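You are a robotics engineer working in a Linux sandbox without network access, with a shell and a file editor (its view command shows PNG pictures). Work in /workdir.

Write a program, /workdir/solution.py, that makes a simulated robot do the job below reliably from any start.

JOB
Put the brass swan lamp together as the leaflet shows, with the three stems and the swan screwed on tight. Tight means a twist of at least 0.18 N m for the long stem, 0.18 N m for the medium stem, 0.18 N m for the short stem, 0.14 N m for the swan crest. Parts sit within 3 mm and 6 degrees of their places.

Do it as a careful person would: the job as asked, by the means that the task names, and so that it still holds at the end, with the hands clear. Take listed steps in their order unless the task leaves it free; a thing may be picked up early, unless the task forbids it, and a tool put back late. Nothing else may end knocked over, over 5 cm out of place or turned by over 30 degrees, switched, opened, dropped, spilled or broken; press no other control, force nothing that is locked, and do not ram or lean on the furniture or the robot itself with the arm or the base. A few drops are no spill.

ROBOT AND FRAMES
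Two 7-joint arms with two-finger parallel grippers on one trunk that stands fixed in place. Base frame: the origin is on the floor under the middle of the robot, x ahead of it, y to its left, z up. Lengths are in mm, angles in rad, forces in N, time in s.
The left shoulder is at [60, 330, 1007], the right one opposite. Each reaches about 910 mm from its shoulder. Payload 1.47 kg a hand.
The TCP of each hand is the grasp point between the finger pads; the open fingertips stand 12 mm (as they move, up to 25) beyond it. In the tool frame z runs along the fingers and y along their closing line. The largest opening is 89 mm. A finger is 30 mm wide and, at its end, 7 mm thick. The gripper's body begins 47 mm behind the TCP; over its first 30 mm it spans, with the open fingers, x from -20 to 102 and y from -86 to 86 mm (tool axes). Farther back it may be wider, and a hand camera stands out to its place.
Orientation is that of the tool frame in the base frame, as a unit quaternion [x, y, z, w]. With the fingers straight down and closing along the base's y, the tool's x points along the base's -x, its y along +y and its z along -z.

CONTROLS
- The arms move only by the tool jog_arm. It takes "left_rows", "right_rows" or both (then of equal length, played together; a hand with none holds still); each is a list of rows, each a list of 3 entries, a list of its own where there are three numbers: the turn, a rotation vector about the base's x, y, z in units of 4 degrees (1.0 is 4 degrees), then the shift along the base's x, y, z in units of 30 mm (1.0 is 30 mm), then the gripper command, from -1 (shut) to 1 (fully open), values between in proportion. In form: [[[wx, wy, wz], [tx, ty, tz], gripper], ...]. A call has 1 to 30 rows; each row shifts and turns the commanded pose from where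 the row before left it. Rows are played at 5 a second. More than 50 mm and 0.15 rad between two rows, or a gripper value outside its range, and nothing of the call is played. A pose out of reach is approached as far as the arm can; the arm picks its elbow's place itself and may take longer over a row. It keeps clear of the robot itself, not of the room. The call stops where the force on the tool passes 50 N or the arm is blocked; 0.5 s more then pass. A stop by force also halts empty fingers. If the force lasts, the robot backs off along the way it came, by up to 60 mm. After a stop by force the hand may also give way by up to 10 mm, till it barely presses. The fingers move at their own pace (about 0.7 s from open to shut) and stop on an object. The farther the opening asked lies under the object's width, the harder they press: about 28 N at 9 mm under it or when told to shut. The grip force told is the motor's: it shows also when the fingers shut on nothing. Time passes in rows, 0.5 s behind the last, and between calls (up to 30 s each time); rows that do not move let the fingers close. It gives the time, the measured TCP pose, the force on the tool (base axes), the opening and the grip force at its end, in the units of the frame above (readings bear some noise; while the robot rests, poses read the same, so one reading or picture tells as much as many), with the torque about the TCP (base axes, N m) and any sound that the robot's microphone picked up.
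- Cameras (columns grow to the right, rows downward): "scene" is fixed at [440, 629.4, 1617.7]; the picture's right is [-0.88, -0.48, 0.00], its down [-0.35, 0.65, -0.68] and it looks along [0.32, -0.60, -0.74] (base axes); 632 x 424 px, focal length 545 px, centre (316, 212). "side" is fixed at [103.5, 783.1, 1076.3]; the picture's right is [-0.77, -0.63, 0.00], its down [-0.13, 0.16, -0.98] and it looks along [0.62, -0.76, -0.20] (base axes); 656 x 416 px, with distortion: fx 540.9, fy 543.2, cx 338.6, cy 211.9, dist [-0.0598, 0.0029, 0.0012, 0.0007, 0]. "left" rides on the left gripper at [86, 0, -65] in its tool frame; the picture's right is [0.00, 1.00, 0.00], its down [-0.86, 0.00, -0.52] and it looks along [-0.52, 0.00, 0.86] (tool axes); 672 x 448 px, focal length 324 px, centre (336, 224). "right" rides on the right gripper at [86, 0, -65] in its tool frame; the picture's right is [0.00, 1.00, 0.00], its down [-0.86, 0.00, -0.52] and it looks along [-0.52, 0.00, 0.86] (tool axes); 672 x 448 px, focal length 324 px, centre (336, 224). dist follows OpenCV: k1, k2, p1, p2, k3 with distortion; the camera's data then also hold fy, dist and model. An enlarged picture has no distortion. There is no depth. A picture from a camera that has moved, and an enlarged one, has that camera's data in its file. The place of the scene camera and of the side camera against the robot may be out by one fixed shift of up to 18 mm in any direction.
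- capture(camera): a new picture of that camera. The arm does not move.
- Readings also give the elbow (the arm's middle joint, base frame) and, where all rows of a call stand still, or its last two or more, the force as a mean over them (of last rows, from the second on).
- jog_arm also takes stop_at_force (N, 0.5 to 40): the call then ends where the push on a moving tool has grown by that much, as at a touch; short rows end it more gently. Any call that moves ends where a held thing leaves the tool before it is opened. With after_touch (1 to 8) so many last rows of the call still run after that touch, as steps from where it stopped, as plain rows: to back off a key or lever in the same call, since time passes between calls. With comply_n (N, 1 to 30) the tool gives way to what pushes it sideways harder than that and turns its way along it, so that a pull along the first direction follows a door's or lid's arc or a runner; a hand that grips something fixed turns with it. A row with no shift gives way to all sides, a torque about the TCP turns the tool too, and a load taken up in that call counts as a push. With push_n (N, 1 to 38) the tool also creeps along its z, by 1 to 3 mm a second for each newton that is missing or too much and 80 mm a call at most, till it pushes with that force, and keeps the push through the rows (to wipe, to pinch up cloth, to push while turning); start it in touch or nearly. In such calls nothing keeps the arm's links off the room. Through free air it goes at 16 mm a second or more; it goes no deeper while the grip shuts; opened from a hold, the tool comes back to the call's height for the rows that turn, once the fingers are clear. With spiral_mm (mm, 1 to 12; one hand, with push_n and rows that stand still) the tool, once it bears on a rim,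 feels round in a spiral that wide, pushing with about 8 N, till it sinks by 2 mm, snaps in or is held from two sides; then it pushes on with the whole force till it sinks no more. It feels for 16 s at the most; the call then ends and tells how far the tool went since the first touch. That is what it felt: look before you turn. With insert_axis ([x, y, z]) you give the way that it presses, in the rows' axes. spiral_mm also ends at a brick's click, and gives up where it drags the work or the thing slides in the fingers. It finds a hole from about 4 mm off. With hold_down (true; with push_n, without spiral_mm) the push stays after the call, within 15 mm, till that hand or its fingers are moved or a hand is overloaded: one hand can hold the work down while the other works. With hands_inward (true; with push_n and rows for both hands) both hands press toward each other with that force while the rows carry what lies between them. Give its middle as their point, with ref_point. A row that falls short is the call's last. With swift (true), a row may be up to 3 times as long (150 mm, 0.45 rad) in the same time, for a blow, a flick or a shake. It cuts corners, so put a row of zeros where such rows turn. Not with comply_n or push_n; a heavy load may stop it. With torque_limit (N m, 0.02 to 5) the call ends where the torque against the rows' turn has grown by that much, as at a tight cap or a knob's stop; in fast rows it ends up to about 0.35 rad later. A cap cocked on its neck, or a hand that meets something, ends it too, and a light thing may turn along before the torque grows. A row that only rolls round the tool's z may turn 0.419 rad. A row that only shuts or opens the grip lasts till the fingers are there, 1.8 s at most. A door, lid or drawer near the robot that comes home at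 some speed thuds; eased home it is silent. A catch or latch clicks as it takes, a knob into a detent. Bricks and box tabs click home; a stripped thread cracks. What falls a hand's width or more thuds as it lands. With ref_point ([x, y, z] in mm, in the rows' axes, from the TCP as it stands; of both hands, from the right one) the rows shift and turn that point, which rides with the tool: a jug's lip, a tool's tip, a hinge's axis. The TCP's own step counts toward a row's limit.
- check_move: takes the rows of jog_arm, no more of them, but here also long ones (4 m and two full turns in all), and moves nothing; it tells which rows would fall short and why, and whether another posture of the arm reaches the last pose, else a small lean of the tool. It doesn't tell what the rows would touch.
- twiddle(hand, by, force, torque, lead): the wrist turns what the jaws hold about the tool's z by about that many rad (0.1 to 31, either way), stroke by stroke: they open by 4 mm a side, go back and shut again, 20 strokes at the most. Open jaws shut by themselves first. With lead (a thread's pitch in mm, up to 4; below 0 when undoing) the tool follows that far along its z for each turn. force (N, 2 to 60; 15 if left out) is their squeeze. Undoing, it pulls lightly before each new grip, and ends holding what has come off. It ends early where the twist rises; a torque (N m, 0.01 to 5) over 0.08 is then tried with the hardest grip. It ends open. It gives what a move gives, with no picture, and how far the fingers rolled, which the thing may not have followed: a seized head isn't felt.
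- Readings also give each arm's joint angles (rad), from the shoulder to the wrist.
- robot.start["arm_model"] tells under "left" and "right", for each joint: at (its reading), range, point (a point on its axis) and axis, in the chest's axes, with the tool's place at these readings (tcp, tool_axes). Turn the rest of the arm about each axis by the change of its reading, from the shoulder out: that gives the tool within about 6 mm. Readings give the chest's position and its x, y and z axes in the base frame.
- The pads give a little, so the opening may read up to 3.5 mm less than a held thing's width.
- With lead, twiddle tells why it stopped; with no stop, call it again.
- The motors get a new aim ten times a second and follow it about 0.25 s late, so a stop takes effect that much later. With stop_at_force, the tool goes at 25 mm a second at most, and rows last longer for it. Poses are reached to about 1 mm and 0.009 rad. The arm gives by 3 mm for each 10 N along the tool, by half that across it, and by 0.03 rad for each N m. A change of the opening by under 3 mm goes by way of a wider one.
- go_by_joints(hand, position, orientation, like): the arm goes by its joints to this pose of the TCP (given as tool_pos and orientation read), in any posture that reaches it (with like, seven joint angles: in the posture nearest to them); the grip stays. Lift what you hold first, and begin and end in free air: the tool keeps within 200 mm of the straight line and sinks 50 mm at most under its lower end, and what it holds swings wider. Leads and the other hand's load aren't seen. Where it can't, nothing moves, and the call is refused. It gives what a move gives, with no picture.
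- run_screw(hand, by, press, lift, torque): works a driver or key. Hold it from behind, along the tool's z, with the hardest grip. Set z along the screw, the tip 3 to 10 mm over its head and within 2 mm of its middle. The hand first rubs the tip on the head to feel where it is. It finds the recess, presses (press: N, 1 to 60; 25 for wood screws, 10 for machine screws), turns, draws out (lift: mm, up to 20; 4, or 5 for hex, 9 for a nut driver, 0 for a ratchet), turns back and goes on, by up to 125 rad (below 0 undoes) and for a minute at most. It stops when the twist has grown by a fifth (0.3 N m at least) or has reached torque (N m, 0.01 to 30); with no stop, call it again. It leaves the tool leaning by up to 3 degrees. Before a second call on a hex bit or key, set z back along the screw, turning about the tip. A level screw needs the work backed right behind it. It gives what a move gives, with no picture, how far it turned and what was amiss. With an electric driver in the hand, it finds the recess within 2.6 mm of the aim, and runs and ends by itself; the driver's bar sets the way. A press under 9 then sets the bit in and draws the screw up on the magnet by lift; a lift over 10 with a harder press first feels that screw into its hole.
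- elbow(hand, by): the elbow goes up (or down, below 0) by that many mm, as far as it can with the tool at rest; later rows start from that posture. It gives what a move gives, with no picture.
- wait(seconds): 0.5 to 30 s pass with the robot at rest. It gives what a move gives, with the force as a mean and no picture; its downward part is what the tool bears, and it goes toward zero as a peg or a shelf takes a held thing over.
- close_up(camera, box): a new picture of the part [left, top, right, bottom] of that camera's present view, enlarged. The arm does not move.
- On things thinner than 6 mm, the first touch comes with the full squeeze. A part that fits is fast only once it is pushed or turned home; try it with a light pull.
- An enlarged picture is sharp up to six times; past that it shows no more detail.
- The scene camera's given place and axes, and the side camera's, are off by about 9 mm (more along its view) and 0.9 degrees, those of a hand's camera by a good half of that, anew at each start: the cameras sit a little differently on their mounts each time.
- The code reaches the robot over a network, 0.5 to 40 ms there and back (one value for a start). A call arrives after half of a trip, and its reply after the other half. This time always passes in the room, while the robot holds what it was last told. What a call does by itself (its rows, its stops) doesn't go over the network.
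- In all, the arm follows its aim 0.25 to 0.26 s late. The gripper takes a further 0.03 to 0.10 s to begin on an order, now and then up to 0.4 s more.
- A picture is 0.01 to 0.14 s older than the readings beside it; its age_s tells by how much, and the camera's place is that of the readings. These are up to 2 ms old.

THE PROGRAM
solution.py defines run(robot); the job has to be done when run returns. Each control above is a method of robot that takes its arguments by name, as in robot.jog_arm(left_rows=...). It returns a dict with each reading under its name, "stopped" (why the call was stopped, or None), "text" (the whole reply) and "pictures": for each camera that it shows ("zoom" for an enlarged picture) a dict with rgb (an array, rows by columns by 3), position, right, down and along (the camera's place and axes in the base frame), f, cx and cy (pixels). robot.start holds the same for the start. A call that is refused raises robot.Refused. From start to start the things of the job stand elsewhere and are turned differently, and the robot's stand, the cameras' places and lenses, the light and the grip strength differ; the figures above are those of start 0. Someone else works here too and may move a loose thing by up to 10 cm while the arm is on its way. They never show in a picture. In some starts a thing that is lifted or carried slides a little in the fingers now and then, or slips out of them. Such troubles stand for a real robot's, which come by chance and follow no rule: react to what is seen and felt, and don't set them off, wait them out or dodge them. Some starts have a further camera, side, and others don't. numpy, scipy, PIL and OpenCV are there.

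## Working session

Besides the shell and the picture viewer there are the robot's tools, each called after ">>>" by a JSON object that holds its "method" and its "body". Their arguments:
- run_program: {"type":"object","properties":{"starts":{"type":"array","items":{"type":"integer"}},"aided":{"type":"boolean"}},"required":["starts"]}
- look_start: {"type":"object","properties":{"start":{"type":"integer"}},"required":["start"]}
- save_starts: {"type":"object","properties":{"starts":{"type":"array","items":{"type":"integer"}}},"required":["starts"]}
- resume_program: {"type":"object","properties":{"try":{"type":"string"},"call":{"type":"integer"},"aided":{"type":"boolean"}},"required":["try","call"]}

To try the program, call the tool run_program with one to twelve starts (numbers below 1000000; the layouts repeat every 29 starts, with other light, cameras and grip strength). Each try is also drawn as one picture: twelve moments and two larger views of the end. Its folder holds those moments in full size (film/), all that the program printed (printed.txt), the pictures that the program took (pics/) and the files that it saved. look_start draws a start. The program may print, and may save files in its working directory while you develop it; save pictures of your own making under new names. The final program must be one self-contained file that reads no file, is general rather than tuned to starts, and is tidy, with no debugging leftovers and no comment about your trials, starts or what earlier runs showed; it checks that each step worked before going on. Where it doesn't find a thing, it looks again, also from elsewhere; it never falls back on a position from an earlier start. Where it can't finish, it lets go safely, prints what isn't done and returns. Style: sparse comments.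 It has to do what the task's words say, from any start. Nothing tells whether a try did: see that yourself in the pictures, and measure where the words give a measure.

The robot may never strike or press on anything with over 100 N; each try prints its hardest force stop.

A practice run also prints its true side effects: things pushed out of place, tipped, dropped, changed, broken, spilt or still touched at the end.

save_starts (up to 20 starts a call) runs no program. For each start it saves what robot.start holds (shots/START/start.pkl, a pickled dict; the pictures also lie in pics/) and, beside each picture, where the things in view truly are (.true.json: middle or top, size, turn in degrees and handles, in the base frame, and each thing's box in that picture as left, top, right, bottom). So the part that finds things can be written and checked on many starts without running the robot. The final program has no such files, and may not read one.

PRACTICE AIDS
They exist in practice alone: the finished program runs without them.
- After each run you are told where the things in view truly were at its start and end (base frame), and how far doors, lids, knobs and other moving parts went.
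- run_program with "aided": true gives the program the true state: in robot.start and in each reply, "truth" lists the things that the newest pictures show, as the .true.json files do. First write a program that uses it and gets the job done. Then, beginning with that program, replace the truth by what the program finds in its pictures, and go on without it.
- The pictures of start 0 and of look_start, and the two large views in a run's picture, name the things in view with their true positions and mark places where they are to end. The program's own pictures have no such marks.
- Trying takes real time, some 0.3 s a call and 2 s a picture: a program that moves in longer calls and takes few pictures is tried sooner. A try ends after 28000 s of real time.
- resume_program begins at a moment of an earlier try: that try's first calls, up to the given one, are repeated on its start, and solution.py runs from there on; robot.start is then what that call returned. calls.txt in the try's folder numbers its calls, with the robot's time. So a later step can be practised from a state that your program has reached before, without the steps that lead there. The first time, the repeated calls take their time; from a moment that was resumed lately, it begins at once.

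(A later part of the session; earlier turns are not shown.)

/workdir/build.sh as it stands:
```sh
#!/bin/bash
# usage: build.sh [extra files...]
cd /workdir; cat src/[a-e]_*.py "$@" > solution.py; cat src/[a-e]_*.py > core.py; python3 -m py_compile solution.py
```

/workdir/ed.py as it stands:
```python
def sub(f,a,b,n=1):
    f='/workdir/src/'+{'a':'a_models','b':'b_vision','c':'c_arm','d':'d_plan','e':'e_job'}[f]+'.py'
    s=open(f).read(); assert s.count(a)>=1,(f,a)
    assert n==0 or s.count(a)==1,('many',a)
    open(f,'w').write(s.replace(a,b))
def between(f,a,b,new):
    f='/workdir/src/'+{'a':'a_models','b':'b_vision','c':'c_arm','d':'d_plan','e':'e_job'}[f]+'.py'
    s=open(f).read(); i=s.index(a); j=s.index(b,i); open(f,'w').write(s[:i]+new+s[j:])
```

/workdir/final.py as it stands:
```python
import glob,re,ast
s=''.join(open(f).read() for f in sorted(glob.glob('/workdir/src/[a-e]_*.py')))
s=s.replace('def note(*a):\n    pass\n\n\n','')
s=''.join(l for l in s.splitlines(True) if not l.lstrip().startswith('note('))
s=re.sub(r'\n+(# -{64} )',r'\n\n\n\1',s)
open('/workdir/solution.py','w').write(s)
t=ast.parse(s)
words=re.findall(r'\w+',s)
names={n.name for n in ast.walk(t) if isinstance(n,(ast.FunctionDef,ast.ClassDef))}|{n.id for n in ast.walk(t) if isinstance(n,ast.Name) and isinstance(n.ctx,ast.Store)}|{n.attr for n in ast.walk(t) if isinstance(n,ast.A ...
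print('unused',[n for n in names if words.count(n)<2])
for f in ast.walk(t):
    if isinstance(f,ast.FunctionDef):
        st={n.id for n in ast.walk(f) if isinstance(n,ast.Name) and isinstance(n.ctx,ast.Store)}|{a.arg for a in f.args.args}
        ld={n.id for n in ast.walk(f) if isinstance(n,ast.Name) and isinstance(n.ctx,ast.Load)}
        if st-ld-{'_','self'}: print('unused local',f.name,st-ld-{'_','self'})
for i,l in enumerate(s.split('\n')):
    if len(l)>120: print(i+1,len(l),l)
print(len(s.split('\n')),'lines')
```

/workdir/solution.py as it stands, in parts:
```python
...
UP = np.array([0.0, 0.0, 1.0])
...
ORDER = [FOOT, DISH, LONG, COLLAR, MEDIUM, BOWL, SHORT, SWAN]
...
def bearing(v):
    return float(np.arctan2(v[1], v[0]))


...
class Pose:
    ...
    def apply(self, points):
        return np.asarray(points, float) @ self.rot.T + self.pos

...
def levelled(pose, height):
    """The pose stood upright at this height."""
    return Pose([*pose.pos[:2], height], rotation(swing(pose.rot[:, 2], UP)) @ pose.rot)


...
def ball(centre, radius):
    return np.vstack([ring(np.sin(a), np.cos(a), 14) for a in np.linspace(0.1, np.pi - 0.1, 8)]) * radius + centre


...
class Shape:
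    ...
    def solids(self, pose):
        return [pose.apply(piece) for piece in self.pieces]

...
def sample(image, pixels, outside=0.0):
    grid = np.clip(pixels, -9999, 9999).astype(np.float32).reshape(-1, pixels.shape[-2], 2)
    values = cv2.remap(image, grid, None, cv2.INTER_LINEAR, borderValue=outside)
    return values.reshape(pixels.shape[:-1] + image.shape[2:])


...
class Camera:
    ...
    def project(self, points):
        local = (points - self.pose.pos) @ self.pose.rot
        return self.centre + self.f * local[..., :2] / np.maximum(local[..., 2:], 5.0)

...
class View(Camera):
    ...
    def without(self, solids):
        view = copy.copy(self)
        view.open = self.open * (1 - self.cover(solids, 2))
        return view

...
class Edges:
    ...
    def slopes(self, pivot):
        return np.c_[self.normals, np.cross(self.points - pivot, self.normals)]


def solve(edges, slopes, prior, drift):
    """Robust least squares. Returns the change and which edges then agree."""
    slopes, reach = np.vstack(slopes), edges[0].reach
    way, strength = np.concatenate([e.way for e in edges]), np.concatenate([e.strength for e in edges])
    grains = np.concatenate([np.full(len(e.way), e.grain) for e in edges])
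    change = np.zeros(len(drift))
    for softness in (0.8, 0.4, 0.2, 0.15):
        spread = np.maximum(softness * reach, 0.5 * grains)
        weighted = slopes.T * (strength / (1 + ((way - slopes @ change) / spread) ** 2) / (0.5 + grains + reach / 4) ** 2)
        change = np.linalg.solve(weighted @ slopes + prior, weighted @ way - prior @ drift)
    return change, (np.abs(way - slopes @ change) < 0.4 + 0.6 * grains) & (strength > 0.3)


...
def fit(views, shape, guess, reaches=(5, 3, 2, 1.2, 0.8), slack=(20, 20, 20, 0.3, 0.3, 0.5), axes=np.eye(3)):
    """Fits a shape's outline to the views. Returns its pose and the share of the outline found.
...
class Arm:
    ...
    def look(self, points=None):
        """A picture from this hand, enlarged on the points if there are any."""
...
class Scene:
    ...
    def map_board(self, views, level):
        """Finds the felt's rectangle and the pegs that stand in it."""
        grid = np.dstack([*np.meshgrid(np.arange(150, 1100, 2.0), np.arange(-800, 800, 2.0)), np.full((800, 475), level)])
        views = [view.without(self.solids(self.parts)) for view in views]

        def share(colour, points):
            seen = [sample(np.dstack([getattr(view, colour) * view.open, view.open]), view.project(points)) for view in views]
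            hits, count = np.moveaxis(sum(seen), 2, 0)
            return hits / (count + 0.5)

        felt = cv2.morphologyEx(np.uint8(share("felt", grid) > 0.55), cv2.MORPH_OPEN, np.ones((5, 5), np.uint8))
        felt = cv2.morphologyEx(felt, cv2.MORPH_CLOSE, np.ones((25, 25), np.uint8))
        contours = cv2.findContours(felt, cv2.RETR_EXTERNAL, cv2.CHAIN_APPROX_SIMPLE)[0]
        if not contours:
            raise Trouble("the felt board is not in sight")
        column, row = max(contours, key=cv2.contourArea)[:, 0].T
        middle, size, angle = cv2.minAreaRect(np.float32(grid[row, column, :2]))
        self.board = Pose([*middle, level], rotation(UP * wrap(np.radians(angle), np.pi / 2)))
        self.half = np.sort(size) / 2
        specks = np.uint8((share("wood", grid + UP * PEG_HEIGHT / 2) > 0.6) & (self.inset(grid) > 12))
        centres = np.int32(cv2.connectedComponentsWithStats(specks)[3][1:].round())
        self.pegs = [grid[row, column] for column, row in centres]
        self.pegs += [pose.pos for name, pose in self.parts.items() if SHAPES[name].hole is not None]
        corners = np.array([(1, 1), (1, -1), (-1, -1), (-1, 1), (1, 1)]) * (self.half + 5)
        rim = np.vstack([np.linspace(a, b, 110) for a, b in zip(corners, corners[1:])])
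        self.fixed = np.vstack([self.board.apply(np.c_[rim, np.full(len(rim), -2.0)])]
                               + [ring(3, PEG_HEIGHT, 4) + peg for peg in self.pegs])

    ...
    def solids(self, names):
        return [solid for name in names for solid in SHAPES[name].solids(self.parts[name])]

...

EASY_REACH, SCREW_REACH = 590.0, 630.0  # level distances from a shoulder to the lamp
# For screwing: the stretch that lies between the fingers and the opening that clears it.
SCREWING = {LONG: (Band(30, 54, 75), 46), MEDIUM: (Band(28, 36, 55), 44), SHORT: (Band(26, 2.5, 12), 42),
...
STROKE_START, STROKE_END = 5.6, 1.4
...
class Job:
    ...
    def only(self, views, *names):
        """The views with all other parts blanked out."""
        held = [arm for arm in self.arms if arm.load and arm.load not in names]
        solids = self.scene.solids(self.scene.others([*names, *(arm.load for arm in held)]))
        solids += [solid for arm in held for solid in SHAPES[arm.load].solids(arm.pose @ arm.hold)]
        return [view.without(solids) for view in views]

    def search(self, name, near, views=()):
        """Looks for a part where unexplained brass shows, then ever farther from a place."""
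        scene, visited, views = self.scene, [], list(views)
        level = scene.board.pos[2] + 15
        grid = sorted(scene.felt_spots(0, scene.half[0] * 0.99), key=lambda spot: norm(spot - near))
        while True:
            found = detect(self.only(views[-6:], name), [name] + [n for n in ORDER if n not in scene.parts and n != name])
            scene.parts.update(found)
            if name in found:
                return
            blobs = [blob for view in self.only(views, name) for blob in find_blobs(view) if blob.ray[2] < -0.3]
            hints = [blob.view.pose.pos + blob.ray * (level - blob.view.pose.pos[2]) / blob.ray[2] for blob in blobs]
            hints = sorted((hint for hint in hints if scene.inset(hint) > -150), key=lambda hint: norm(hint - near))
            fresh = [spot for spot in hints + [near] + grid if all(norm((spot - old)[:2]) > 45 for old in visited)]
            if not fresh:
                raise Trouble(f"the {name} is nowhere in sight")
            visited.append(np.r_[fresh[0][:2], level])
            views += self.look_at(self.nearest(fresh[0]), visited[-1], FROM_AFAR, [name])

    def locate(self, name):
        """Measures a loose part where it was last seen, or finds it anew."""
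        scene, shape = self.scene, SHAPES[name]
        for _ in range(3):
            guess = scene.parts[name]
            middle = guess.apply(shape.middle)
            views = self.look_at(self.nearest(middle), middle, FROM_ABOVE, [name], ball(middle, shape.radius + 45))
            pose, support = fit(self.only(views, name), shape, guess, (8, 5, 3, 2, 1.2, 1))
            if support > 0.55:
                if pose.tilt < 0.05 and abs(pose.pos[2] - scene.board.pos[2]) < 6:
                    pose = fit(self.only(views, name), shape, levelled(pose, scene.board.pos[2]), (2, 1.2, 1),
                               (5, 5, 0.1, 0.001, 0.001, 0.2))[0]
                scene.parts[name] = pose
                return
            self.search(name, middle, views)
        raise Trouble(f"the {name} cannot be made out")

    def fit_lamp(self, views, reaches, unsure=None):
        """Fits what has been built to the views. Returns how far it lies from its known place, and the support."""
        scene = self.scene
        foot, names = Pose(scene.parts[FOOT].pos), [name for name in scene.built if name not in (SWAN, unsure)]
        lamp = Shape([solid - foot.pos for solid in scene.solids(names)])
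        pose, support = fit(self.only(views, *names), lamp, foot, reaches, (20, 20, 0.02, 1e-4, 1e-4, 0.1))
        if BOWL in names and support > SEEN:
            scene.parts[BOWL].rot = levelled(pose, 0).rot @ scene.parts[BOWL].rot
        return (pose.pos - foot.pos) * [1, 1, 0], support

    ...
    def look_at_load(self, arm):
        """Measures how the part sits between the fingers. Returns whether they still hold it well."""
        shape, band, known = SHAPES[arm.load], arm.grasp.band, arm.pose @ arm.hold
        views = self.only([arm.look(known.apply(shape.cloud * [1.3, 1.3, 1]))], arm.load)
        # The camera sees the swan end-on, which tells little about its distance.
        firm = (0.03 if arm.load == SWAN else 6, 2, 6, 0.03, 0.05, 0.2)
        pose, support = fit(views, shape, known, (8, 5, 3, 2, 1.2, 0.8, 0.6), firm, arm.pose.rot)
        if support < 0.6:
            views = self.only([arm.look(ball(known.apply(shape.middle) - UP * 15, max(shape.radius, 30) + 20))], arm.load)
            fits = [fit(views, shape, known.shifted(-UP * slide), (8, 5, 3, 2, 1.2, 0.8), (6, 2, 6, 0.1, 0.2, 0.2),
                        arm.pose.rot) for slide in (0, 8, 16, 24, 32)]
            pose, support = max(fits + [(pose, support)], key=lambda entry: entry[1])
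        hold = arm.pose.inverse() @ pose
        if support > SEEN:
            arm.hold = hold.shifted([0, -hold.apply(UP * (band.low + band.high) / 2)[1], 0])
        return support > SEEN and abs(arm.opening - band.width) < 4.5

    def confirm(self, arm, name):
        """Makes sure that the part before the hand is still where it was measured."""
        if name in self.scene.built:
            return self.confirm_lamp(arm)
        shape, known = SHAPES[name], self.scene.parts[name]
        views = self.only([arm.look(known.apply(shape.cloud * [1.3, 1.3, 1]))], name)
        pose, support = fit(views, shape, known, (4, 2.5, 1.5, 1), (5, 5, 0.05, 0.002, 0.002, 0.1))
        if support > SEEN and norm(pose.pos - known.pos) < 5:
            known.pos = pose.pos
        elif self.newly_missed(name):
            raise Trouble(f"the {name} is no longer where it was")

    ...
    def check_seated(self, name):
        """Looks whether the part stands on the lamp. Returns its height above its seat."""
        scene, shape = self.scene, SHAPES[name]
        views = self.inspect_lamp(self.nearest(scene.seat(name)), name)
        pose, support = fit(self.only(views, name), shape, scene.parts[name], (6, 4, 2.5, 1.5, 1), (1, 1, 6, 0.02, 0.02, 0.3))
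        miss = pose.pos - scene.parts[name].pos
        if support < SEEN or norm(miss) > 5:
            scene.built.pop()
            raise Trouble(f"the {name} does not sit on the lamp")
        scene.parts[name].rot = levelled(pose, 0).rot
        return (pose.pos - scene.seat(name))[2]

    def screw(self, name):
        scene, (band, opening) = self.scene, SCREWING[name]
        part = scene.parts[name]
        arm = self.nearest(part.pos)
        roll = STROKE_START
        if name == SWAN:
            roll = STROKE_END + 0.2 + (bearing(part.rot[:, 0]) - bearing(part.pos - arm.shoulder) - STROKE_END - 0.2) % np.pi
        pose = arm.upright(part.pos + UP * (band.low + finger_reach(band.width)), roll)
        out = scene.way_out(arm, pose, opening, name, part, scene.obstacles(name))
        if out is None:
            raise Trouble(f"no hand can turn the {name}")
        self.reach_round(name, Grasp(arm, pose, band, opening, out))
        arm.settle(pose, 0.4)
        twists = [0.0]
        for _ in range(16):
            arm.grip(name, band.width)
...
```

```bash
cd /workdir && cat > tmp/e.py <<'E'
from ed import *
sub('b','''        weighted = slopes.T * (strength / (1 + ((way - slopes @ change) / spread) ** 2) / (0.5 + grains + reach / 4) ** 2)
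''','''        trust = strength / (1 + ((way - slopes @ change) / spread) ** 2)
        weighted = slopes.T * trust / (0.5 + grains + reach / 4) ** 2
''')
between('d','        grid = np.dstack([*np','            return hits','''        x, y = np.meshgrid(np.arange(150, 1100, 2.0), np.arange(-800, 800, 2.0))
        grid = np.dstack([x, y, np.full(x.shape, level)])
        views = [view.without(self.solids(self.parts)) for view in views]

        def share(colour, points):
            seen = sum(sample(np.dstack([getattr(view, colour) * view.open, view.open]), view.project(points))
                       for view in views)
            hits, count = np.moveaxis(seen, 2, 0)
''')
sub('e','[name] + [n for n in ORDER if n not in scene.parts and n != name])','[n for n in ORDER if n == name or n not in scene.parts])')
sub('e','''            views = self.only([arm.look(ball(known.apply(shape.middle) - UP * 15, max(shape.radius, 30) + 20))], arm.load)
''','''            below = ball(known.apply(shape.middle) - UP * 15, max(shape.radius, 30) + 20)
            views = self.only([arm.look(below)], arm.load)
''')
sub('e','''        pose, support = fit(self.only(views, name), shape, scene.parts[name], (6, 4, 2.5, 1.5, 1), (1, 1, 6, 0.02, 0.02, 0.3))
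''','''        pose, support = fit(self.only(views, name), shape, scene.parts[name], (6, 4, 2.5, 1.5, 1), ON_STUD)
''')
sub('e','''            roll = STROKE_END + 0.2 + (bearing(part.rot[:, 0]) - bearing(part.pos - arm.shoulder) - STROKE_END - 0.2) % np.pi
''','''            square, least = bearing(part.rot[:, 0]) - bearing(part.pos - arm.shoulder), STROKE_END + 0.2
            roll = least + (square - least) % np.pi
''')
sub('e','''                    pose = fit(self.only(views, name), shape, levelled(pose, scene.board.pos[2]), (2, 1.2, 1),
                               (5, 5, 0.1, 0.001, 0.001, 0.2))[0]
''','''                    standing = levelled(pose, scene.board.pos[2])
                    pose = fit(self.only(views, name), shape, standing, (2, 1.2, 1), ON_TABLE)[0]
''')
sub('e','(5, 5, 0.05, 0.002, 0.002, 0.1))','ON_TABLE)')
sub('e','(20, 20, 0.02, 1e-4, 1e-4, 0.1))','PLUMB)')
sub('e','''(8, 5, 3, 2, 1.2, 0.8), (6, 2, 6, 0.1, 0.2, 0.2),
                        arm.pose.rot) for slide''','''(8, 5, 3, 2, 1.2, 0.8), SLIPPED, arm.pose.rot)
                    for slide''')
sub('e','''
EASY_REACH,''','''
# How far a fit may move a thing from its guess, along and about the three axes.
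ON_TABLE, ON_STUD = (5, 5, 0.05, 0.001, 0.001, 0.15), (1, 1, 6, 0.02, 0.02, 0.3)
PLUMB, SLIPPED = (20, 20, 0.02, 1e-4, 1e-4, 0.1), (6, 2, 6, 0.1, 0.2, 0.2)

EASY_REACH,''')
E
./py tmp/e.py; ./build.sh; python3 final.py; grep -n "note\b\|print(\|open(" solution.py
```

```text
unused ['__matmul__']
1558 lines
1057:            print("The lamp is assembled and tight.")
1059:            print(f"Stopped: {trouble}. Not done: {', '.join(n for n in ORDER[1:] if n not in self.done)}.")
1072:                print(f"Trying again: {trouble}.")
```

>>> {"method": "run_program", "body": {"starts": [101,102,103,104,105,106,107,108,109,110,111,112]}}

```text
start 101: the program ran to its end; ended at 1015 s after 663 calls; force stops 0; side effects: none; picture: runs/027_start101/film.png
truly, at the start (base frame, mm): lamp foot middle [491.0, 113.0, 789.0], turned 33.0 degrees; drip dish middle [600.0, 304.0, 767.0], turned -89.0 degrees; lotus collar middle [464.0, 392.0, 764.0], turned -89.0 degrees; five-spout oil bowl middle [599.0, -66.0, 769.0], turned -89.0 degrees; long stem middle [675.0, 183.0, 806.0], turned 24.0 degrees; medium stem middle [658.0, 56.0, 801.0], turned 94.0 degrees; short stem middle [336.0, -87.0, 752.0], turned 89.0 degrees; swan crest middle [329.0, -142.0, 748.0], turned 80.0 degrees; green felt board middle [537.0, 123.0, 753.0], turned -89.0 degrees
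truly, at the end (base frame, mm): lamp foot middle [491.0, 114.0, 789.0], turned 32.0 degrees; drip dish middle [492.0, 114.0, 802.0], turned -142.0 degrees; lotus collar middle [491.0, 113.0, 892.0], turned -144.0 degrees; five-spout oil bowl middle [487.0, 114.0, 964.0], turned -95.0 degrees; long stem middle [491.0, 114.0, 859.0], turned 13.0 degrees; medium stem middle [491.0, 114.0, 941.0], turned 58.0 degrees; short stem middle [491.0, 114.0, 996.0], turned -156.0 degrees; swan crest middle [492.0, 115.0, 1036.0], turned -115.0 degrees
Trying again: the drip dish is no longer where it was.
The lamp is assembled and tight.

start 102: the program ran to its end; ended at 1008 s after 630 calls; force stops 0; side effects: none; picture: runs/027_start102/film.png
truly, at the start (base frame, mm): lamp foot middle [596.0, -12.0, 789.0], turned 115.0 degrees; drip dish middle [758.0, 117.0, 767.0], turned -89.0 degrees; lotus collar middle [622.0, 205.0, 764.0], turned -89.0 degrees; five-spout oil bowl middle [756.0, -253.0, 769.0], turned -89.0 degrees; long stem middle [712.0, 235.0, 806.0], turned -72.0 degrees; medium stem middle [575.0, -276.0, 801.0], turned -46.0 degrees; short stem middle [725.0, -437.0, 779.0], turned 62.0 degrees; swan crest middle [703.0, -154.0, 785.0], turned -44.0 degrees
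truly, at the end (base frame, mm): lamp foot middle [597.0, -13.0, 789.0], turned 114.0 degrees; drip dish middle [597.0, -13.0, 802.0], turned -99.0 degrees; lotus collar middle [597.0, -13.0, 892.0], turned -125.0 degrees; five-spout oil bowl middle [592.0, -15.0, 964.0], turned -77.0 degrees; long stem middle [597.0, -13.0, 859.0], turned -97.0 degrees; medium stem middle [597.0, -13.0, 941.0], turned -28.0 degrees; short stem middle [597.0, -13.0, 996.0], turned 76.0 degrees; swan crest middle [596.0, -13.0, 1036.0], turned 9.0 degrees
The lamp is assembled and tight.

start 103: the program ran to its end; ended at 1078 s after 694 calls; force stops 0; side effects: none; picture: runs/027_start103/film.png
truly, at the start (base frame, mm): lamp foot middle [445.0, 113.0, 789.0], turned 66.0 degrees; drip dish middle [630.0, 205.0, 767.0], turned -91.0 degrees; lotus collar middle [496.0, 298.0, 764.0], turned -91.0 degrees; five-spout oil bowl middle [617.0, -164.0, 769.0], turned -91.0 degrees; long stem middle [401.0, -81.0, 806.0], turned 179.0 degrees; medium stem middle [524.0, -250.0, 801.0], turned -73.0 degrees; short stem middle [546.0, -383.0, 779.0], turned -112.0 degrees; swan crest middle [398.0, -224.0, 785.0], turned 141.0 degrees; green felt board middle [561.0, 27.0, 753.0], turned -91.0 degrees
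truly, at the end (base frame, mm): lamp foot middle [444.0, 112.0, 789.0], turned 65.0 degrees; drip dish middle [444.0, 113.0, 802.0], turned -99.0 degrees; lotus collar middle [443.0, 112.0, 892.0], turned -111.0 degrees; five-spout oil bowl middle [439.0, 112.0, 964.0], turned -77.0 degrees; long stem middle [444.0, 112.0, 859.0], turned 151.0 degrees; medium stem middle [444.0, 112.0, 941.0], turned -57.0 degrees; short stem middle [444.0, 112.0, 996.0], turned -67.0 degrees; swan crest middle [444.0, 111.0, 1036.0], turned 113.0 degrees
Trying again: the lotus collar is no longer where it was.
The lamp is assembled and tight.

start 104: the program ran to its end; ended at 1130 s after 759 calls; force stops 0; side effects: none; picture: runs/027_start104/film.png
truly, at the start (base frame, mm): lamp foot middle [511.0, -151.0, 789.0], turned -50.0 degrees; drip dish middle [691.0, 15.0, 767.0], turned -90.0 degrees; lotus collar middle [557.0, 106.0, 764.0], turned -90.0 degrees; five-spout oil bowl middle [683.0, -355.0, 769.0], turned -90.0 degrees; long stem middle [491.0, 74.0, 806.0], turned 78.0 degrees; medium stem middle [501.0, -449.0, 801.0], turned -122.0 degrees; short stem middle [707.0, -162.0, 779.0], turned -39.0 degrees; swan crest middle [668.0, -573.0, 785.0], turned 44.0 degrees; green felt board middle [625.0, -165.0, 753.0], turned -90.0 degrees
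truly, at the end (base frame, mm): lamp foot middle [512.0, -151.0, 789.0], turned -50.0 degrees; drip dish middle [512.0, -151.0, 802.0], turned -90.0 degrees; lotus collar middle [512.0, -150.0, 892.0], turned -131.0 degrees; five-spout oil bowl middle [508.0, -154.0, 964.0], turned -54.0 degrees; long stem middle [512.0, -151.0, 859.0], turned 34.0 degrees; medium stem middle [512.0, -151.0, 941.0], turned -104.0 degrees; short stem middle [512.0, -151.0, 996.0], turned -60.0 degrees; swan crest middle [510.0, -150.0, 1036.0], turned -11.0 degrees
Trying again: the lotus collar did not go onto the stud.
Trying again: the oil bowl slipped out of the fingers.
The lamp is assembled and tight.

start 105: the program ran to its end; ended at 1205 s after 776 calls; force stops 0; side effects: none; picture: runs/027_start105/film.png
truly, at the start (base frame, mm): lamp foot middle [599.0, -1.0, 789.0], turned -93.0 degrees; drip dish middle [693.0, 188.0, 767.0], turned -92.0 degrees; lotus collar middle [561.0, 281.0, 764.0], turned -92.0 degrees; five-spout oil bowl middle [677.0, -182.0, 769.0], turned -92.0 degrees; long stem middle [464.0, -128.0, 806.0], turned 131.0 degrees; medium stem middle [765.0, -199.0, 801.0], turned 65.0 degrees; short stem middle [709.0, -332.0, 779.0], turned -12.0 degrees; swan crest middle [782.0, 11.0, 785.0], turned -50.0 degrees; green felt board middle [623.0, 10.0, 753.0], turned -92.0 degrees
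truly, at the end (base frame, mm): lamp foot middle [566.0, -24.0, 789.0], turned -92.0 degrees; drip dish middle [566.0, -24.0, 802.0], turned -98.0 degrees; lotus collar middle [565.0, -23.0, 892.0], turned -113.0 degrees; five-spout oil bowl middle [560.0, -24.0, 964.0], turned -92.0 degrees; long stem middle [566.0, -24.0, 859.0], turned 126.0 degrees; medium stem middle [566.0, -24.0, 941.0], turned 80.0 degrees; short stem middle [566.0, -24.0, 996.0], turned 1.0 degrees; swan crest middle [565.0, -23.0, 1036.0], turned -53.0 degrees
Trying again: the lotus collar slipped out of the fingers.
Trying again: the swan crest sat badly in the fingers.
The lamp is assembled and tight.

start 106: the program ran to its end; ended at 1232 s after 814 calls; force stops 0; side effects: none; picture: runs/027_start106/film.png
truly, at the start (base frame, mm): lamp foot middle [652.0, 85.0, 789.0], turned 174.0 degrees; drip dish middle [749.0, 232.0, 767.0], turned -93.0 degrees; lotus collar middle [619.0, 329.0, 764.0], turned -93.0 degrees; five-spout oil bowl middle [724.0, -137.0, 769.0], turned -93.0 degrees; long stem middle [577.0, 267.0, 806.0], turned -98.0 degrees; medium stem middle [561.0, -107.0, 801.0], turned -171.0 degrees; short stem middle [736.0, -313.0, 779.0], turned -82.0 degrees; swan crest middle [513.0, -38.0, 785.0], turned 49.0 degrees; green felt board middle [674.0, 55.0, 753.0], turned -93.0 degrees
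truly, at the end (base frame, mm): lamp foot middle [583.0, 74.0, 789.0], turned 174.0 degrees; drip dish middle [583.0, 74.0, 802.0], turned -96.0 degrees; lotus collar middle [584.0, 74.0, 892.0], turned 155.0 degrees; five-spout oil bowl middle [578.0, 74.0, 964.0], turned -80.0 degrees; long stem middle [583.0, 74.0, 859.0], turned -151.0 degrees; medium stem middle [583.0, 74.0, 941.0], turned 173.0 degrees; short stem middle [583.0, 74.0, 996.0], turned -98.0 degrees; swan crest middle [585.0, 74.0, 1036.0], turned 148.0 degrees
Trying again: the lotus collar is no longer where it was.
Trying again: the lotus collar slipped out of the fingers.
Trying again: the oil bowl slipped out of the fingers.
The lamp is assembled and tight.

start 107: the program ran to its end; ended at 1098 s after 689 calls; force stops 0; side effects: none; picture: runs/027_start107/film.png
truly, at the start (base frame, mm): lamp foot middle [591.0, 52.0, 789.0], turned -89.0 degrees; drip dish middle [603.0, 232.0, 767.0], turned -89.0 degrees; lotus collar middle [467.0, 320.0, 764.0], turned -89.0 degrees; five-spout oil bowl middle [604.0, -138.0, 769.0], turned -89.0 degrees; long stem middle [436.0, 108.0, 806.0], turned 144.0 degrees; medium stem middle [679.0, -268.0, 801.0], turned -19.0 degrees; short stem middle [456.0, -174.0, 779.0], turned -135.0 degrees; swan crest middle [423.0, -273.0, 785.0], turned -8.0 degrees; green felt board middle [541.0, 51.0, 753.0], turned -89.0 degrees
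truly, at the end (base frame, mm): lamp foot middle [569.0, 42.0, 789.0], turned -86.0 degrees; drip dish middle [569.0, 43.0, 802.0], turned -98.0 degrees; lotus collar middle [569.0, 42.0, 892.0], turned -111.0 degrees; five-spout oil bowl middle [565.0, 40.0, 964.0], turned -61.0 degrees; long stem middle [569.0, 42.0, 859.0], turned 129.0 degrees; medium stem middle [569.0, 42.0, 941.0], turned -41.0 degrees; short stem middle [569.0, 42.0, 996.0], turned -151.0 degrees; swan crest middle [568.0, 41.0, 1036.0], turned 52.0 degrees
Trying again: the short stem is no longer where it was.
The lamp is assembled and tight.

start 108: the program ran to its end; ended at 1024 s after 639 calls; force stops 0; side effects: none; picture: runs/027_start108/film.png
truly, at the start (base frame, mm): lamp foot middle [540.0, 98.0, 789.0], turned -16.0 degrees; drip dish middle [721.0, 358.0, 767.0], turned -90.0 degrees; lotus collar middle [586.0, 447.0, 764.0], turned -90.0 degrees; five-spout oil bowl middle [718.0, -12.0, 769.0], turned -90.0 degrees; long stem middle [697.0, 254.0, 806.0], turned -116.0 degrees; medium stem middle [803.0, 222.0, 801.0], turned 84.0 degrees; short stem middle [594.0, -49.0, 779.0], turned 77.0 degrees; swan crest middle [717.0, -166.0, 785.0], turned 104.0 degrees; green felt board middle [657.0, 177.0, 753.0], turned -90.0 degrees
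truly, at the end (base frame, mm): lamp foot middle [541.0, 98.0, 789.0], turned -17.0 degrees; drip dish middle [541.0, 98.0, 802.0], turned -143.0 degrees; lotus collar middle [541.0, 98.0, 892.0], turned -144.0 degrees; five-spout oil bowl middle [535.0, 97.0, 964.0], turned -91.0 degrees; long stem middle [541.0, 98.0, 859.0], turned -153.0 degrees; medium stem middle [541.0, 98.0, 941.0], turned 25.0 degrees; short stem middle [541.0, 98.0, 996.0], turned 0.0 degrees; swan crest middle [542.0, 98.0, 1036.0], turned 173.0 degrees
Trying again: the long stem sat badly in the fingers.
The lamp is assembled and tight.

start 109: the program ran to its end; ended at 2700 s after 1592 calls; force stops 0; side effects: lamp high on the floor; picture: runs/027_start109/film.png
truly, at the start (base frame, mm): lamp foot middle [684.0, -71.0, 789.0], turned -145.0 degrees; drip dish middle [730.0, 98.0, 767.0], turned -91.0 degrees; lotus collar middle [595.0, 189.0, 764.0], turned -91.0 degrees; five-spout oil bowl middle [721.0, -272.0, 769.0], turned -91.0 degrees; long stem middle [824.0, 124.0, 806.0], turned 132.0 degrees; medium stem middle [523.0, 4.0, 801.0], turned 74.0 degrees; short stem middle [594.0, -201.0, 779.0], turned -129.0 degrees; swan crest middle [559.0, -430.0, 785.0], turned -42.0 degrees; green felt board middle [663.0, -81.0, 753.0], turned -91.0 degrees
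truly, at the end (base frame, mm): lamp foot middle [569.0, -97.0, 789.0], turned -141.0 degrees; drip dish middle [569.0, -97.0, 802.0], turned -97.0 degrees; lotus collar middle [568.0, -97.0, 892.0], turned -120.0 degrees; five-spout oil bowl middle [721.0, -272.0, 769.0], turned -91.0 degrees; long stem middle [569.0, -97.0, 859.0], turned 90.0 degrees; medium stem middle [1278.0, 173.0, 14.0], turned -175.0 degrees; short stem middle [594.0, -201.0, 779.0], turned -129.0 degrees; swan crest middle [558.0, -430.0, 785.0], turned -42.0 degrees
Trying again: the medium stem slipped out of the fingers.
Trying again: the medium stem is nowhere in sight.
Trying again: the medium stem is nowhere in sight.
Trying again: the medium stem is nowhere in sight.
Trying again: the medium stem is nowhere in sight.
Trying again: the medium stem is nowhere in sight.
Stopped: the medium stem is nowhere in sight. Not done: medium stem, oil bowl, short stem, swan crest.

start 110: the program ran to its end; ended at 1174 s after 729 calls; force stops 0; side effects: none; picture: runs/027_start110/film.png
truly, at the start (base frame, mm): lamp foot middle [656.0, -41.0, 789.0], turned -162.0 degrees; drip dish middle [691.0, 175.0, 767.0], turned -91.0 degrees; lotus collar middle [558.0, 268.0, 764.0], turned -91.0 degrees; five-spout oil bowl middle [676.0, -195.0, 769.0], turned -91.0 degrees; long stem middle [512.0, 142.0, 806.0], turned 51.0 degrees; medium stem middle [780.0, -20.0, 801.0], turned -62.0 degrees; short stem middle [493.0, -106.0, 779.0], turned -85.0 degrees; swan crest middle [716.0, -358.0, 785.0], turned -54.0 degrees; green felt board middle [621.0, -4.0, 753.0], turned -91.0 degrees
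truly, at the end (base frame, mm): lamp foot middle [559.0, 7.0, 789.0], turned -169.0 degrees; drip dish middle [558.0, 7.0, 802.0], turned -100.0 degrees; lotus collar middle [559.0, 7.0, 892.0], turned -112.0 degrees; five-spout oil bowl middle [554.0, 5.0, 964.0], turned -76.0 degrees; long stem middle [559.0, 7.0, 859.0], turned 14.0 degrees; medium stem middle [559.0, 7.0, 941.0], turned -94.0 degrees; short stem middle [559.0, 7.0, 996.0], turned -56.0 degrees; swan crest middle [557.0, 7.0, 1036.0], turned 6.0 degrees
Trying again: the lotus collar slipped out of the fingers.
The lamp is assembled and tight.

start 111: the program ran to its end; ended at 1164 s after 753 calls; force stops 0; side effects: none; picture: runs/027_start111/film.png
truly, at the start (base frame, mm): lamp foot middle [625.0, 64.0, 789.0], turned 90.0 degrees; drip dish middle [676.0, 211.0, 767.0], turned -89.0 degrees; lotus collar middle [540.0, 299.0, 764.0], turned -89.0 degrees; five-spout oil bowl middle [676.0, -159.0, 769.0], turned -89.0 degrees; long stem middle [468.0, 101.0, 806.0], turned 125.0 degrees; medium stem middle [618.0, -277.0, 801.0], turned -75.0 degrees; short stem middle [493.0, 7.0, 779.0], turned 161.0 degrees; swan crest middle [775.0, -28.0, 785.0], turned -149.0 degrees; green felt board middle [614.0, 30.0, 753.0], turned -89.0 degrees
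truly, at the end (base frame, mm): lamp foot middle [592.0, 66.0, 789.0], turned 89.0 degrees; drip dish middle [592.0, 66.0, 802.0], turned -66.0 degrees; lotus collar middle [593.0, 66.0, 892.0], turned -114.0 degrees; five-spout oil bowl middle [588.0, 67.0, 964.0], turned -91.0 degrees; long stem middle [592.0, 66.0, 859.0], turned 74.0 degrees; medium stem middle [592.0, 66.0, 941.0], turned -102.0 degrees; short stem middle [592.0, 66.0, 996.0], turned 88.0 degrees; swan crest middle [504.0, -52.0, 785.0], turned 151.0 degrees
Trying again: the left arm has no free way.
Trying again: the left arm has no free way.
Trying again: the left arm has no free way.
Trying again: the left arm has no free way.
Trying again: the left arm has no free way.
Trying again: the left arm has no free way.
Stopped: the left arm has no free way. Not done: swan crest.

start 112: the program ran to its end; ended at 1070 s after 701 calls; force stops 0; side effects: none; picture: runs/027_start112/film.png
truly, at the start (base frame, mm): lamp foot middle [615.0, -90.0, 789.0], turned -99.0 degrees; drip dish middle [644.0, 124.0, 767.0], turned -92.0 degrees; lotus collar middle [512.0, 218.0, 764.0], turned -92.0 degrees; five-spout oil bowl middle [628.0, -245.0, 769.0], turned -92.0 degrees; long stem middle [472.0, -58.0, 806.0], turned 37.0 degrees; medium stem middle [470.0, -265.0, 801.0], turned 161.0 degrees; short stem middle [527.0, -307.0, 779.0], turned 82.0 degrees; swan crest middle [694.0, -350.0, 785.0], turned -60.0 degrees; green felt board middle [574.0, -54.0, 753.0], turned -92.0 degrees
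truly, at the end (base frame, mm): lamp foot middle [579.0, -44.0, 789.0], turned -98.0 degrees; drip dish middle [578.0, -45.0, 802.0], turned -102.0 degrees; lotus collar middle [578.0, -45.0, 892.0], turned -142.0 degrees; five-spout oil bowl middle [574.0, -47.0, 964.0], turned -67.0 degrees; long stem middle [579.0, -44.0, 859.0], turned 31.0 degrees; medium stem middle [579.0, -44.0, 941.0], turned 163.0 degrees; short stem middle [579.0, -44.0, 996.0], turned 84.0 degrees; swan crest middle [577.0, -45.0, 1036.0], turned 9.0 degrees
The lamp is assembled and tight.
```

```bash
cd /workdir && ls && ls runs | tail -15 && cat runs/027_start111/printed.txt | tail -40 && wc -l src/*.py
```

```text
__pycache__
base.py
build.sh
core.py
dev.py
ed.py
final.py
lg.py
nt.sh
pics
py
rect.py
runs
shots
show.py
solution.py
src
start0
t_drop.py
t_log.py
t_survey.py
texp.py
tmp
tools.py
tr.sh
026_start80
026_start84
026_start86
027_start101
027_start102
027_start103
027_start104
027_start105
027_start106
027_start107
027_start108
027_start109
027_start110
027_start111
027_start112
Trying again: the left arm has no free way.
Trying again: the left arm has no free way.
Trying again: the left arm has no free way.
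Trying again: the left arm has no free way.
Trying again: the left arm has no free way.
Trying again: the left arm has no free way.
Stopped: the left arm has no free way. Not done: swan crest.
  207 src/a_models.py
  336 src/b_vision.py
  224 src/c_arm.py
  250 src/d_plan.py
  570 src/e_job.py
 1587 total
```

```bash
cd /workdir && cat src/d_plan.py
```

```text
# ---------------------------------------------------------------- the scene and what fits into it

BOARD_THICKNESS, PEG_HEIGHT = 18.0, 9.0
FELT_GIVE = 1.0
HOVER = 14.0

# The tool's pose, the band that it holds, the opening that it comes with and the pose that it comes from.
Grasp = collections.namedtuple("Grasp", "arm pose band opening out")


def gap(points, boxes):
    """The least distance from the points to the boxes."""
    outside = np.maximum(np.maximum(boxes[:, :1] - points, points - boxes[:, 1:]), 0)
    return float(np.sqrt(np.einsum("ijk,ijk->ij", outside, outside).min(initial=1e6)))


def line_gap(points, start, end):
    along = np.clip((points - start) @ unit(end - start), 0, norm(end - start))
    return float(np.linalg.norm(points - start - np.outer(along, unit(end - start)), axis=1).min(initial=1e3))


class Scene:
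    def __init__(self):
        self.parts = {}
        self.built = [FOOT]
        self.board, self.half = None, None  # the felt's middle and half its depth and width
        self.pegs, self.fixed = [], np.zeros((0, 3))

    def map_board(self, views, level):
        """Finds the felt's rectangle and the pegs that stand in it."""
        x, y = np.meshgrid(np.arange(150, 1100, 2.0), np.arange(-800, 800, 2.0))
        grid = np.dstack([x, y, np.full(x.shape, level)])
        views = [view.without(self.solids(self.parts)) for view in views]

        def share(colour, points):
            seen = sum(sample(np.dstack([getattr(view, colour) * view.open, view.open]), view.project(points))
                       for view in views)
            hits, count = np.moveaxis(seen, 2, 0)
            return hits / (count + 0.5)

        felt = cv2.morphologyEx(np.uint8(share("felt", grid) > 0.55), cv2.MORPH_OPEN, np.ones((5, 5), np.uint8))
        felt = cv2.morphologyEx(felt, cv2.MORPH_CLOSE, np.ones((25, 25), np.uint8))
        contours = cv2.findContours(felt, cv2.RETR_EXTERNAL, cv2.CHAIN_APPROX_SIMPLE)[0]
        if not contours:
            raise Trouble("the felt board is not in sight")
        column, row = max(contours, key=cv2.contourArea)[:, 0].T
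        middle, size, angle = cv2.minAreaRect(np.float32(grid[row, column, :2]))
        self.board = Pose([*middle, level], rotation(UP * wrap(np.radians(angle), np.pi / 2)))
        self.half = np.sort(size) / 2
        specks = np.uint8((share("wood", grid + UP * PEG_HEIGHT / 2) > 0.6) & (self.inset(grid) > 12))
        centres = np.int32(cv2.connectedComponentsWithStats(specks)[3][1:].round())
        self.pegs = [grid[row, column] for column, row in centres]
        self.pegs += [pose.pos for name, pose in self.parts.items() if SHAPES[name].hole is not None]
        corners = np.array([(1, 1), (1, -1), (-1, -1), (-1, 1), (1, 1)]) * (self.half + 5)
        rim = np.vstack([np.linspace(a, b, 110) for a, b in zip(corners, corners[1:])])
        self.fixed = np.vstack([self.board.apply(np.c_[rim, np.full(len(rim), -2.0)])]
                               + [ring(3, PEG_HEIGHT, 4) + peg for peg in self.pegs])

    def inset(self, points):
        """How far the points lie inside the felt's edge."""
        return (self.half - np.abs(self.board.inverse().apply(points)[..., :2])).min(axis=-1)

    def headroom(self, points):
        """How far the points stay above the table and before the leaflet, which leans back behind the board."""
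        back, _, height = self.board.inverse().apply(points).T
        leaflet = np.maximum(self.half[0] + 28 + 0.45 * height - back, height - 262)
        return float(np.minimum(height + FELT_GIVE + BOARD_THICKNESS * (self.inset(points) < -8), leaflet).min())

    def others(self, names):
        return [name for name in self.parts if name not in names]

    def solids(self, names):
        return [solid for name in names for solid in SHAPES[name].solids(self.parts[name])]

    def cloud(self, names):
        return np.vstack([np.zeros((0, 3))] + [self.parts[name].apply(SHAPES[name].cloud) for name in names])

    def obstacles(self, *but):
        return np.vstack([self.fixed, self.cloud(self.others(but))])

    def seat(self, name):
        """Where the part's underside lies in the finished lamp."""
        return self.parts[FOOT].pos + UP * sum(SHAPES[below].rise for below in ORDER[:ORDER.index(name)])

    def stud_top(self, name):
        below = [part for part in ORDER[:ORDER.index(name)] if SHAPES[part].hole is None][-1]
        return self.seat(below) + UP * SHAPES[below].height

    def clearance(self, arm, pose, opening, obstacles, load=None, hold=None):
        boxes = hand_boxes(opening)
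        local = pose.inverse().apply(obstacles)
        wrist, flange = arm.wrist(pose), pose.apply(-UP * WRIST_BACK)
        elbow = arm.elbow(wrist)
        gaps = [gap(local[(np.abs(local - [20, 0, -130]) < [115, 115, 190]).all(1)], boxes) - 2.5,
                self.headroom(pose.apply(box_corners(boxes).reshape(-1, 3))),
                min(self.headroom([wrist, elbow]), line_gap(obstacles, flange, wrist),
                    line_gap(obstacles, wrist, elbow)) - 55]
        if load:
            x, y, z = (pose @ hold).inverse().apply(obstacles).T
            shape = SHAPES[load]
            gaps.append(np.maximum(np.hypot(x, y) - shape.radius, np.maximum(-z, z - shape.height)).min())
            gaps.append(self.headroom((pose @ hold).apply(shape.cloud)))
        return min(gaps)

    def route(self, arm, goal):
        """Poses that take the hand, and what it holds, to the goal through free air."""
        start, obstacles = arm.pose, self.obstacles(arm.load)

        def room(pose):
            return self.clearance(arm, pose, max(arm.opening, arm.asked), obstacles, arm.load, arm.hold)

        def raised(pose, height):
            return arm.drawn_in(pose.shifted(UP * max(height - pose.pos[2], 0)))

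        def detours():
            low, high = sorted((start.pos[2], goal.pos[2]))
            heights = sorted([high, high + 10] + [low + rise for rise in (0, 40, 80, 130, 190, 250, 310, 380)])
            yield []
            for height in heights:
                yield [raised(start, height), raised(goal, height)]
            for height, side, rot in itertools.product(heights, (0, 1, -1, 2, -2), (start.rot, goal.rot)):
                place = self.parts[FOOT].pos - 220 * heading(-0.8 * side * arm.side)
                yield [raised(start, height), arm.drawn_in(Pose([*place[:2], height], rot)), raised(goal, height)]

        def free(pose, margin, give):
            """Near an end of the way, no more room is asked for than there is at that end."""
            needed = min(margin, *(have - give + 0.1 * norm(pose.pos - end.pos) for end, have in ends))
            return room(pose) > max(needed, min(ends[0][1], 1) - 3)

        ends = [(pose, room(pose)) for pose in (start, goal)]
        for (margin, give), stops in itertools.product(((20, 1), (5, 8)), detours()):
            stops = [stop for stop in stops if norm(stop.pos - start.pos) > 1]
            poses = arm.path([*stops, goal], 20 if arm.load else 30)
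            if all(free(pose, margin, give) for pose in poses) and arm.can_follow(poses):
                return poses
        raise Trouble(f"the {arm.name} arm has no free way")

    def viewpoints(self, arm, target, side, stances, but=()):
        """Free tool poses that show the target from the arm's left or right side, best first."""
        obstacles, screens, found = self.obstacles(arm.load), self.cloud(self.others([arm.load, *but])), []
        for (rank, (distance, slant)), roll in itertools.product(enumerate(stances), (1.57, 1.1, 2.1, 0.65, 2.6)):
            toward = heading(bearing(target - arm.shoulder) + side * roll)
            rot = tool_axes(bearing(toward), max(slant - 0.45, 0) * toward)
            eye = target + distance * (np.cos(slant) * UP - np.sin(slant) * toward)
            pose = Pose(eye - rot @ arm.camera.pos, rot)
            if arm.reaches(pose) and self.clearance(arm, pose, WIDE_OPEN, obstacles, arm.load, arm.hold) > 25:
                hidden = max(0, 1 - line_gap(screens, eye, 1.3 * target - 0.3 * eye) / 45)
                found.append((0.4 * rank + 0.4 * abs(roll - 1.57) + 3 * hidden, pose))
        return [pose for _, pose in sorted(found, key=lambda entry: entry[0])]

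    def firmest(self, arm, name, band, rot, obstacles):
        """With the tool turned so against the part: the firmest free pose, its opening and its firmness."""
        shape, part, tip = SHAPES[name], self.parts[name], finger_reach(band.width)
        line = np.outer(np.linspace(band.low, band.high, 12), UP)
        shut, options = hand_boxes(band.width + 1), []
        for aside, depth in itertools.product((0, -4, 4, -8, 8), (15, 12, 10, 8, 7, 6, 5, 4, 3, 2, 1)):
            tool = Pose(line.mean(0) - rot @ [aside, 0, tip - depth], rot)
            x, _, z = tool.inverse().apply(line).T
            firmness = np.clip(np.minimum(15 - np.abs(x), tip - z), 0, 13).mean() * (band.high - band.low)
            options.append((firmness - 0.2 * abs(aside), tool))
        for firmness, tool in sorted(options, key=lambda option: -option[0]):
            pose = part @ tool
            if firmness < 14 or not arm.reaches(pose):
                continue
            if shape.screwed:
                fits = gap(tool.inverse().apply(shape.cloud), shut + [[-2, 0, -2], [2, 0, 2]]) > 0
            else:
                fits = tool.apply(box_corners(shut))[..., 2].min() > band.low + 1.5
            for opening in band.width + np.array([13] if name == BOWL else [24, 12]) if fits else ():
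                if all(self.clearance(arm, pose, width, obstacles) > 1.5 for width in (band.width, opening)):
                    return pose, opening, firmness
        return None

    def way_out(self, arm, pose, opening, name, part, obstacles):
        """Where the open hand can draw back to from a grasp, so that it is clear of the part."""
        cloud, back, across = part.apply(SHAPES[name].cloud), -pose.rot[:, 2], pose.rot[:, 0]
        jaws = np.array([[(-20, -60, -100), (20, 60, 25)]], float)
        for way in (back, UP, UP - 0.4 * heading(arm.outward(pose)), back + across, across, -across):
            for length in range(10, 130, 10):
                out = pose.shifted(unit(way) * length)
                local = out.inverse().apply(cloud)
                if not (arm.spans(out) and gap(local, hand_boxes(opening)) > 0
                        and self.clearance(arm, out, opening, obstacles) > 1.5):
                    break
                if gap(local, jaws) > 18:
                    return out
        return None

    def grasps(self, arms, name, band):
        """Grasps on this band of the part, best first."""
        part, obstacles, found = self.parts[name], self.obstacles(name), []
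        # The half step puts the pads flat on two of the collar's twelve petals.
        spins, tilts = np.arange(0.5, 12) * TURN / 12, np.array([0, 0.13, 0.26, 0.39, 0.52, 0.7, 0.85])
        square = 0 if name == SWAN else None  # the spin that meets the part squarely, unless it is round
        if part.tilt > 0.8:
            square, tilts = bearing(part.rot[2]), np.arange(0.55, 2.5, 0.15)
        if square is not None:
            spins = square + np.add.outer([0, np.pi], [0, 0.2, -0.2, 0.4, -0.4]).ravel()
        for arm, spin, tilt in itertools.product(arms, spins, np.unique([tilts, -tilts])):
            rot = rotation(UP * spin) @ rotation([0, tilt, 0]) @ POINT_DOWN
            rough = part @ Pose(UP * band.low - rot[:, 2] * finger_reach(band.width), rot)
            best = rough.rot[2, 2] < -0.5 and arm.reaches(rough) and self.firmest(arm, name, band, rot, obstacles)
            if best:
                pose, opening, firmness = best
                cost = 3 * abs(tilt) + 40 / firmness + 20 / opening + self.strain(arm, pose, opening, obstacles)
                rising = min(self.clearance(arm, pose.shifted(UP * h), opening, obstacles) for h in (20, 40, 70))
                cost += max(0, 1 - rising / 12) + (0 if square is None else 3 * abs(np.sin(spin - square)))
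                if rising > 2:
                    found.append((cost, arm, pose, opening))
        for _, arm, pose, opening in sorted(found, key=lambda entry: entry[0]):
            out = self.way_out(arm, pose, opening, name, part, obstacles)
            if out:
                yield Grasp(arm, pose, band, opening, out)

    def strain(self, arm, pose, opening, obstacles):
        """A cost for a pose that is awkward for the arm or brings it near to other things."""
        lean, outward = yaw_and_lean(pose.rot)[1], heading(arm.outward(pose))[:2]
        stretch = max(norm(arm.wrist(pose) - arm.shoulder) - 590, 0) / 100
        crowd = max(0, 1 - gap(pose.inverse().apply(obstacles[::3]), hand_boxes(opening)) / 30)
        return 0.08 * (arm.roll(pose) - np.pi) ** 2 + 2 * (norm(lean) - lean @ outward) + stretch + crowd

    def placings(self, arm, name, hold, targets, lift, opening):
        """(pose, pose above it, way out) that set the held part at one of the targets, best first."""
        obstacles, found = self.obstacles(name), []
        for target in targets:
            pose = target @ hold.inverse()
            above = pose.shifted(UP * lift)
            if arm.reaches(pose) and arm.reaches(above):
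                found.append((self.strain(arm, above, opening, obstacles), target, pose, above))
        for _, target, pose, above in sorted(found, key=lambda entry: entry[0]):
            if min(self.clearance(arm, p, opening, obstacles) for p in (pose, above)) > 1.5:
                out = self.way_out(arm, pose, opening, name, target, obstacles)
                if out:
                    yield pose, above, out

    def seatings(self, arm, name, hold, opening):
        seat = self.seat(name) + UP * THREAD_DEPTH * SHAPES[name].screwed
        targets = [Pose(seat, rotation(UP * TURN * k / 24)) for k in range(24)]
        return self.placings(arm, name, hold, targets, (self.stud_top(name) - seat)[2] + HOVER, opening)

    def felt_spots(self, inset, spacing):
        x, y = np.meshgrid(*(np.arange(-half + inset, half - inset, spacing) for half in self.half))
        return self.board.apply(np.c_[x.ravel(), y.ravel(), np.zeros(x.size)])

    def footprints(self, *but):
        """Points on the felt's level beneath the pegs and the other parts."""
        points = np.vstack([self.cloud(self.others(but))] + [ring(4, 0, 6) + peg for peg in self.pegs])
        return np.unique(np.round(points * [1, 1, 0] / 3) * 3, axis=0) + UP * self.board.pos[2]
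```

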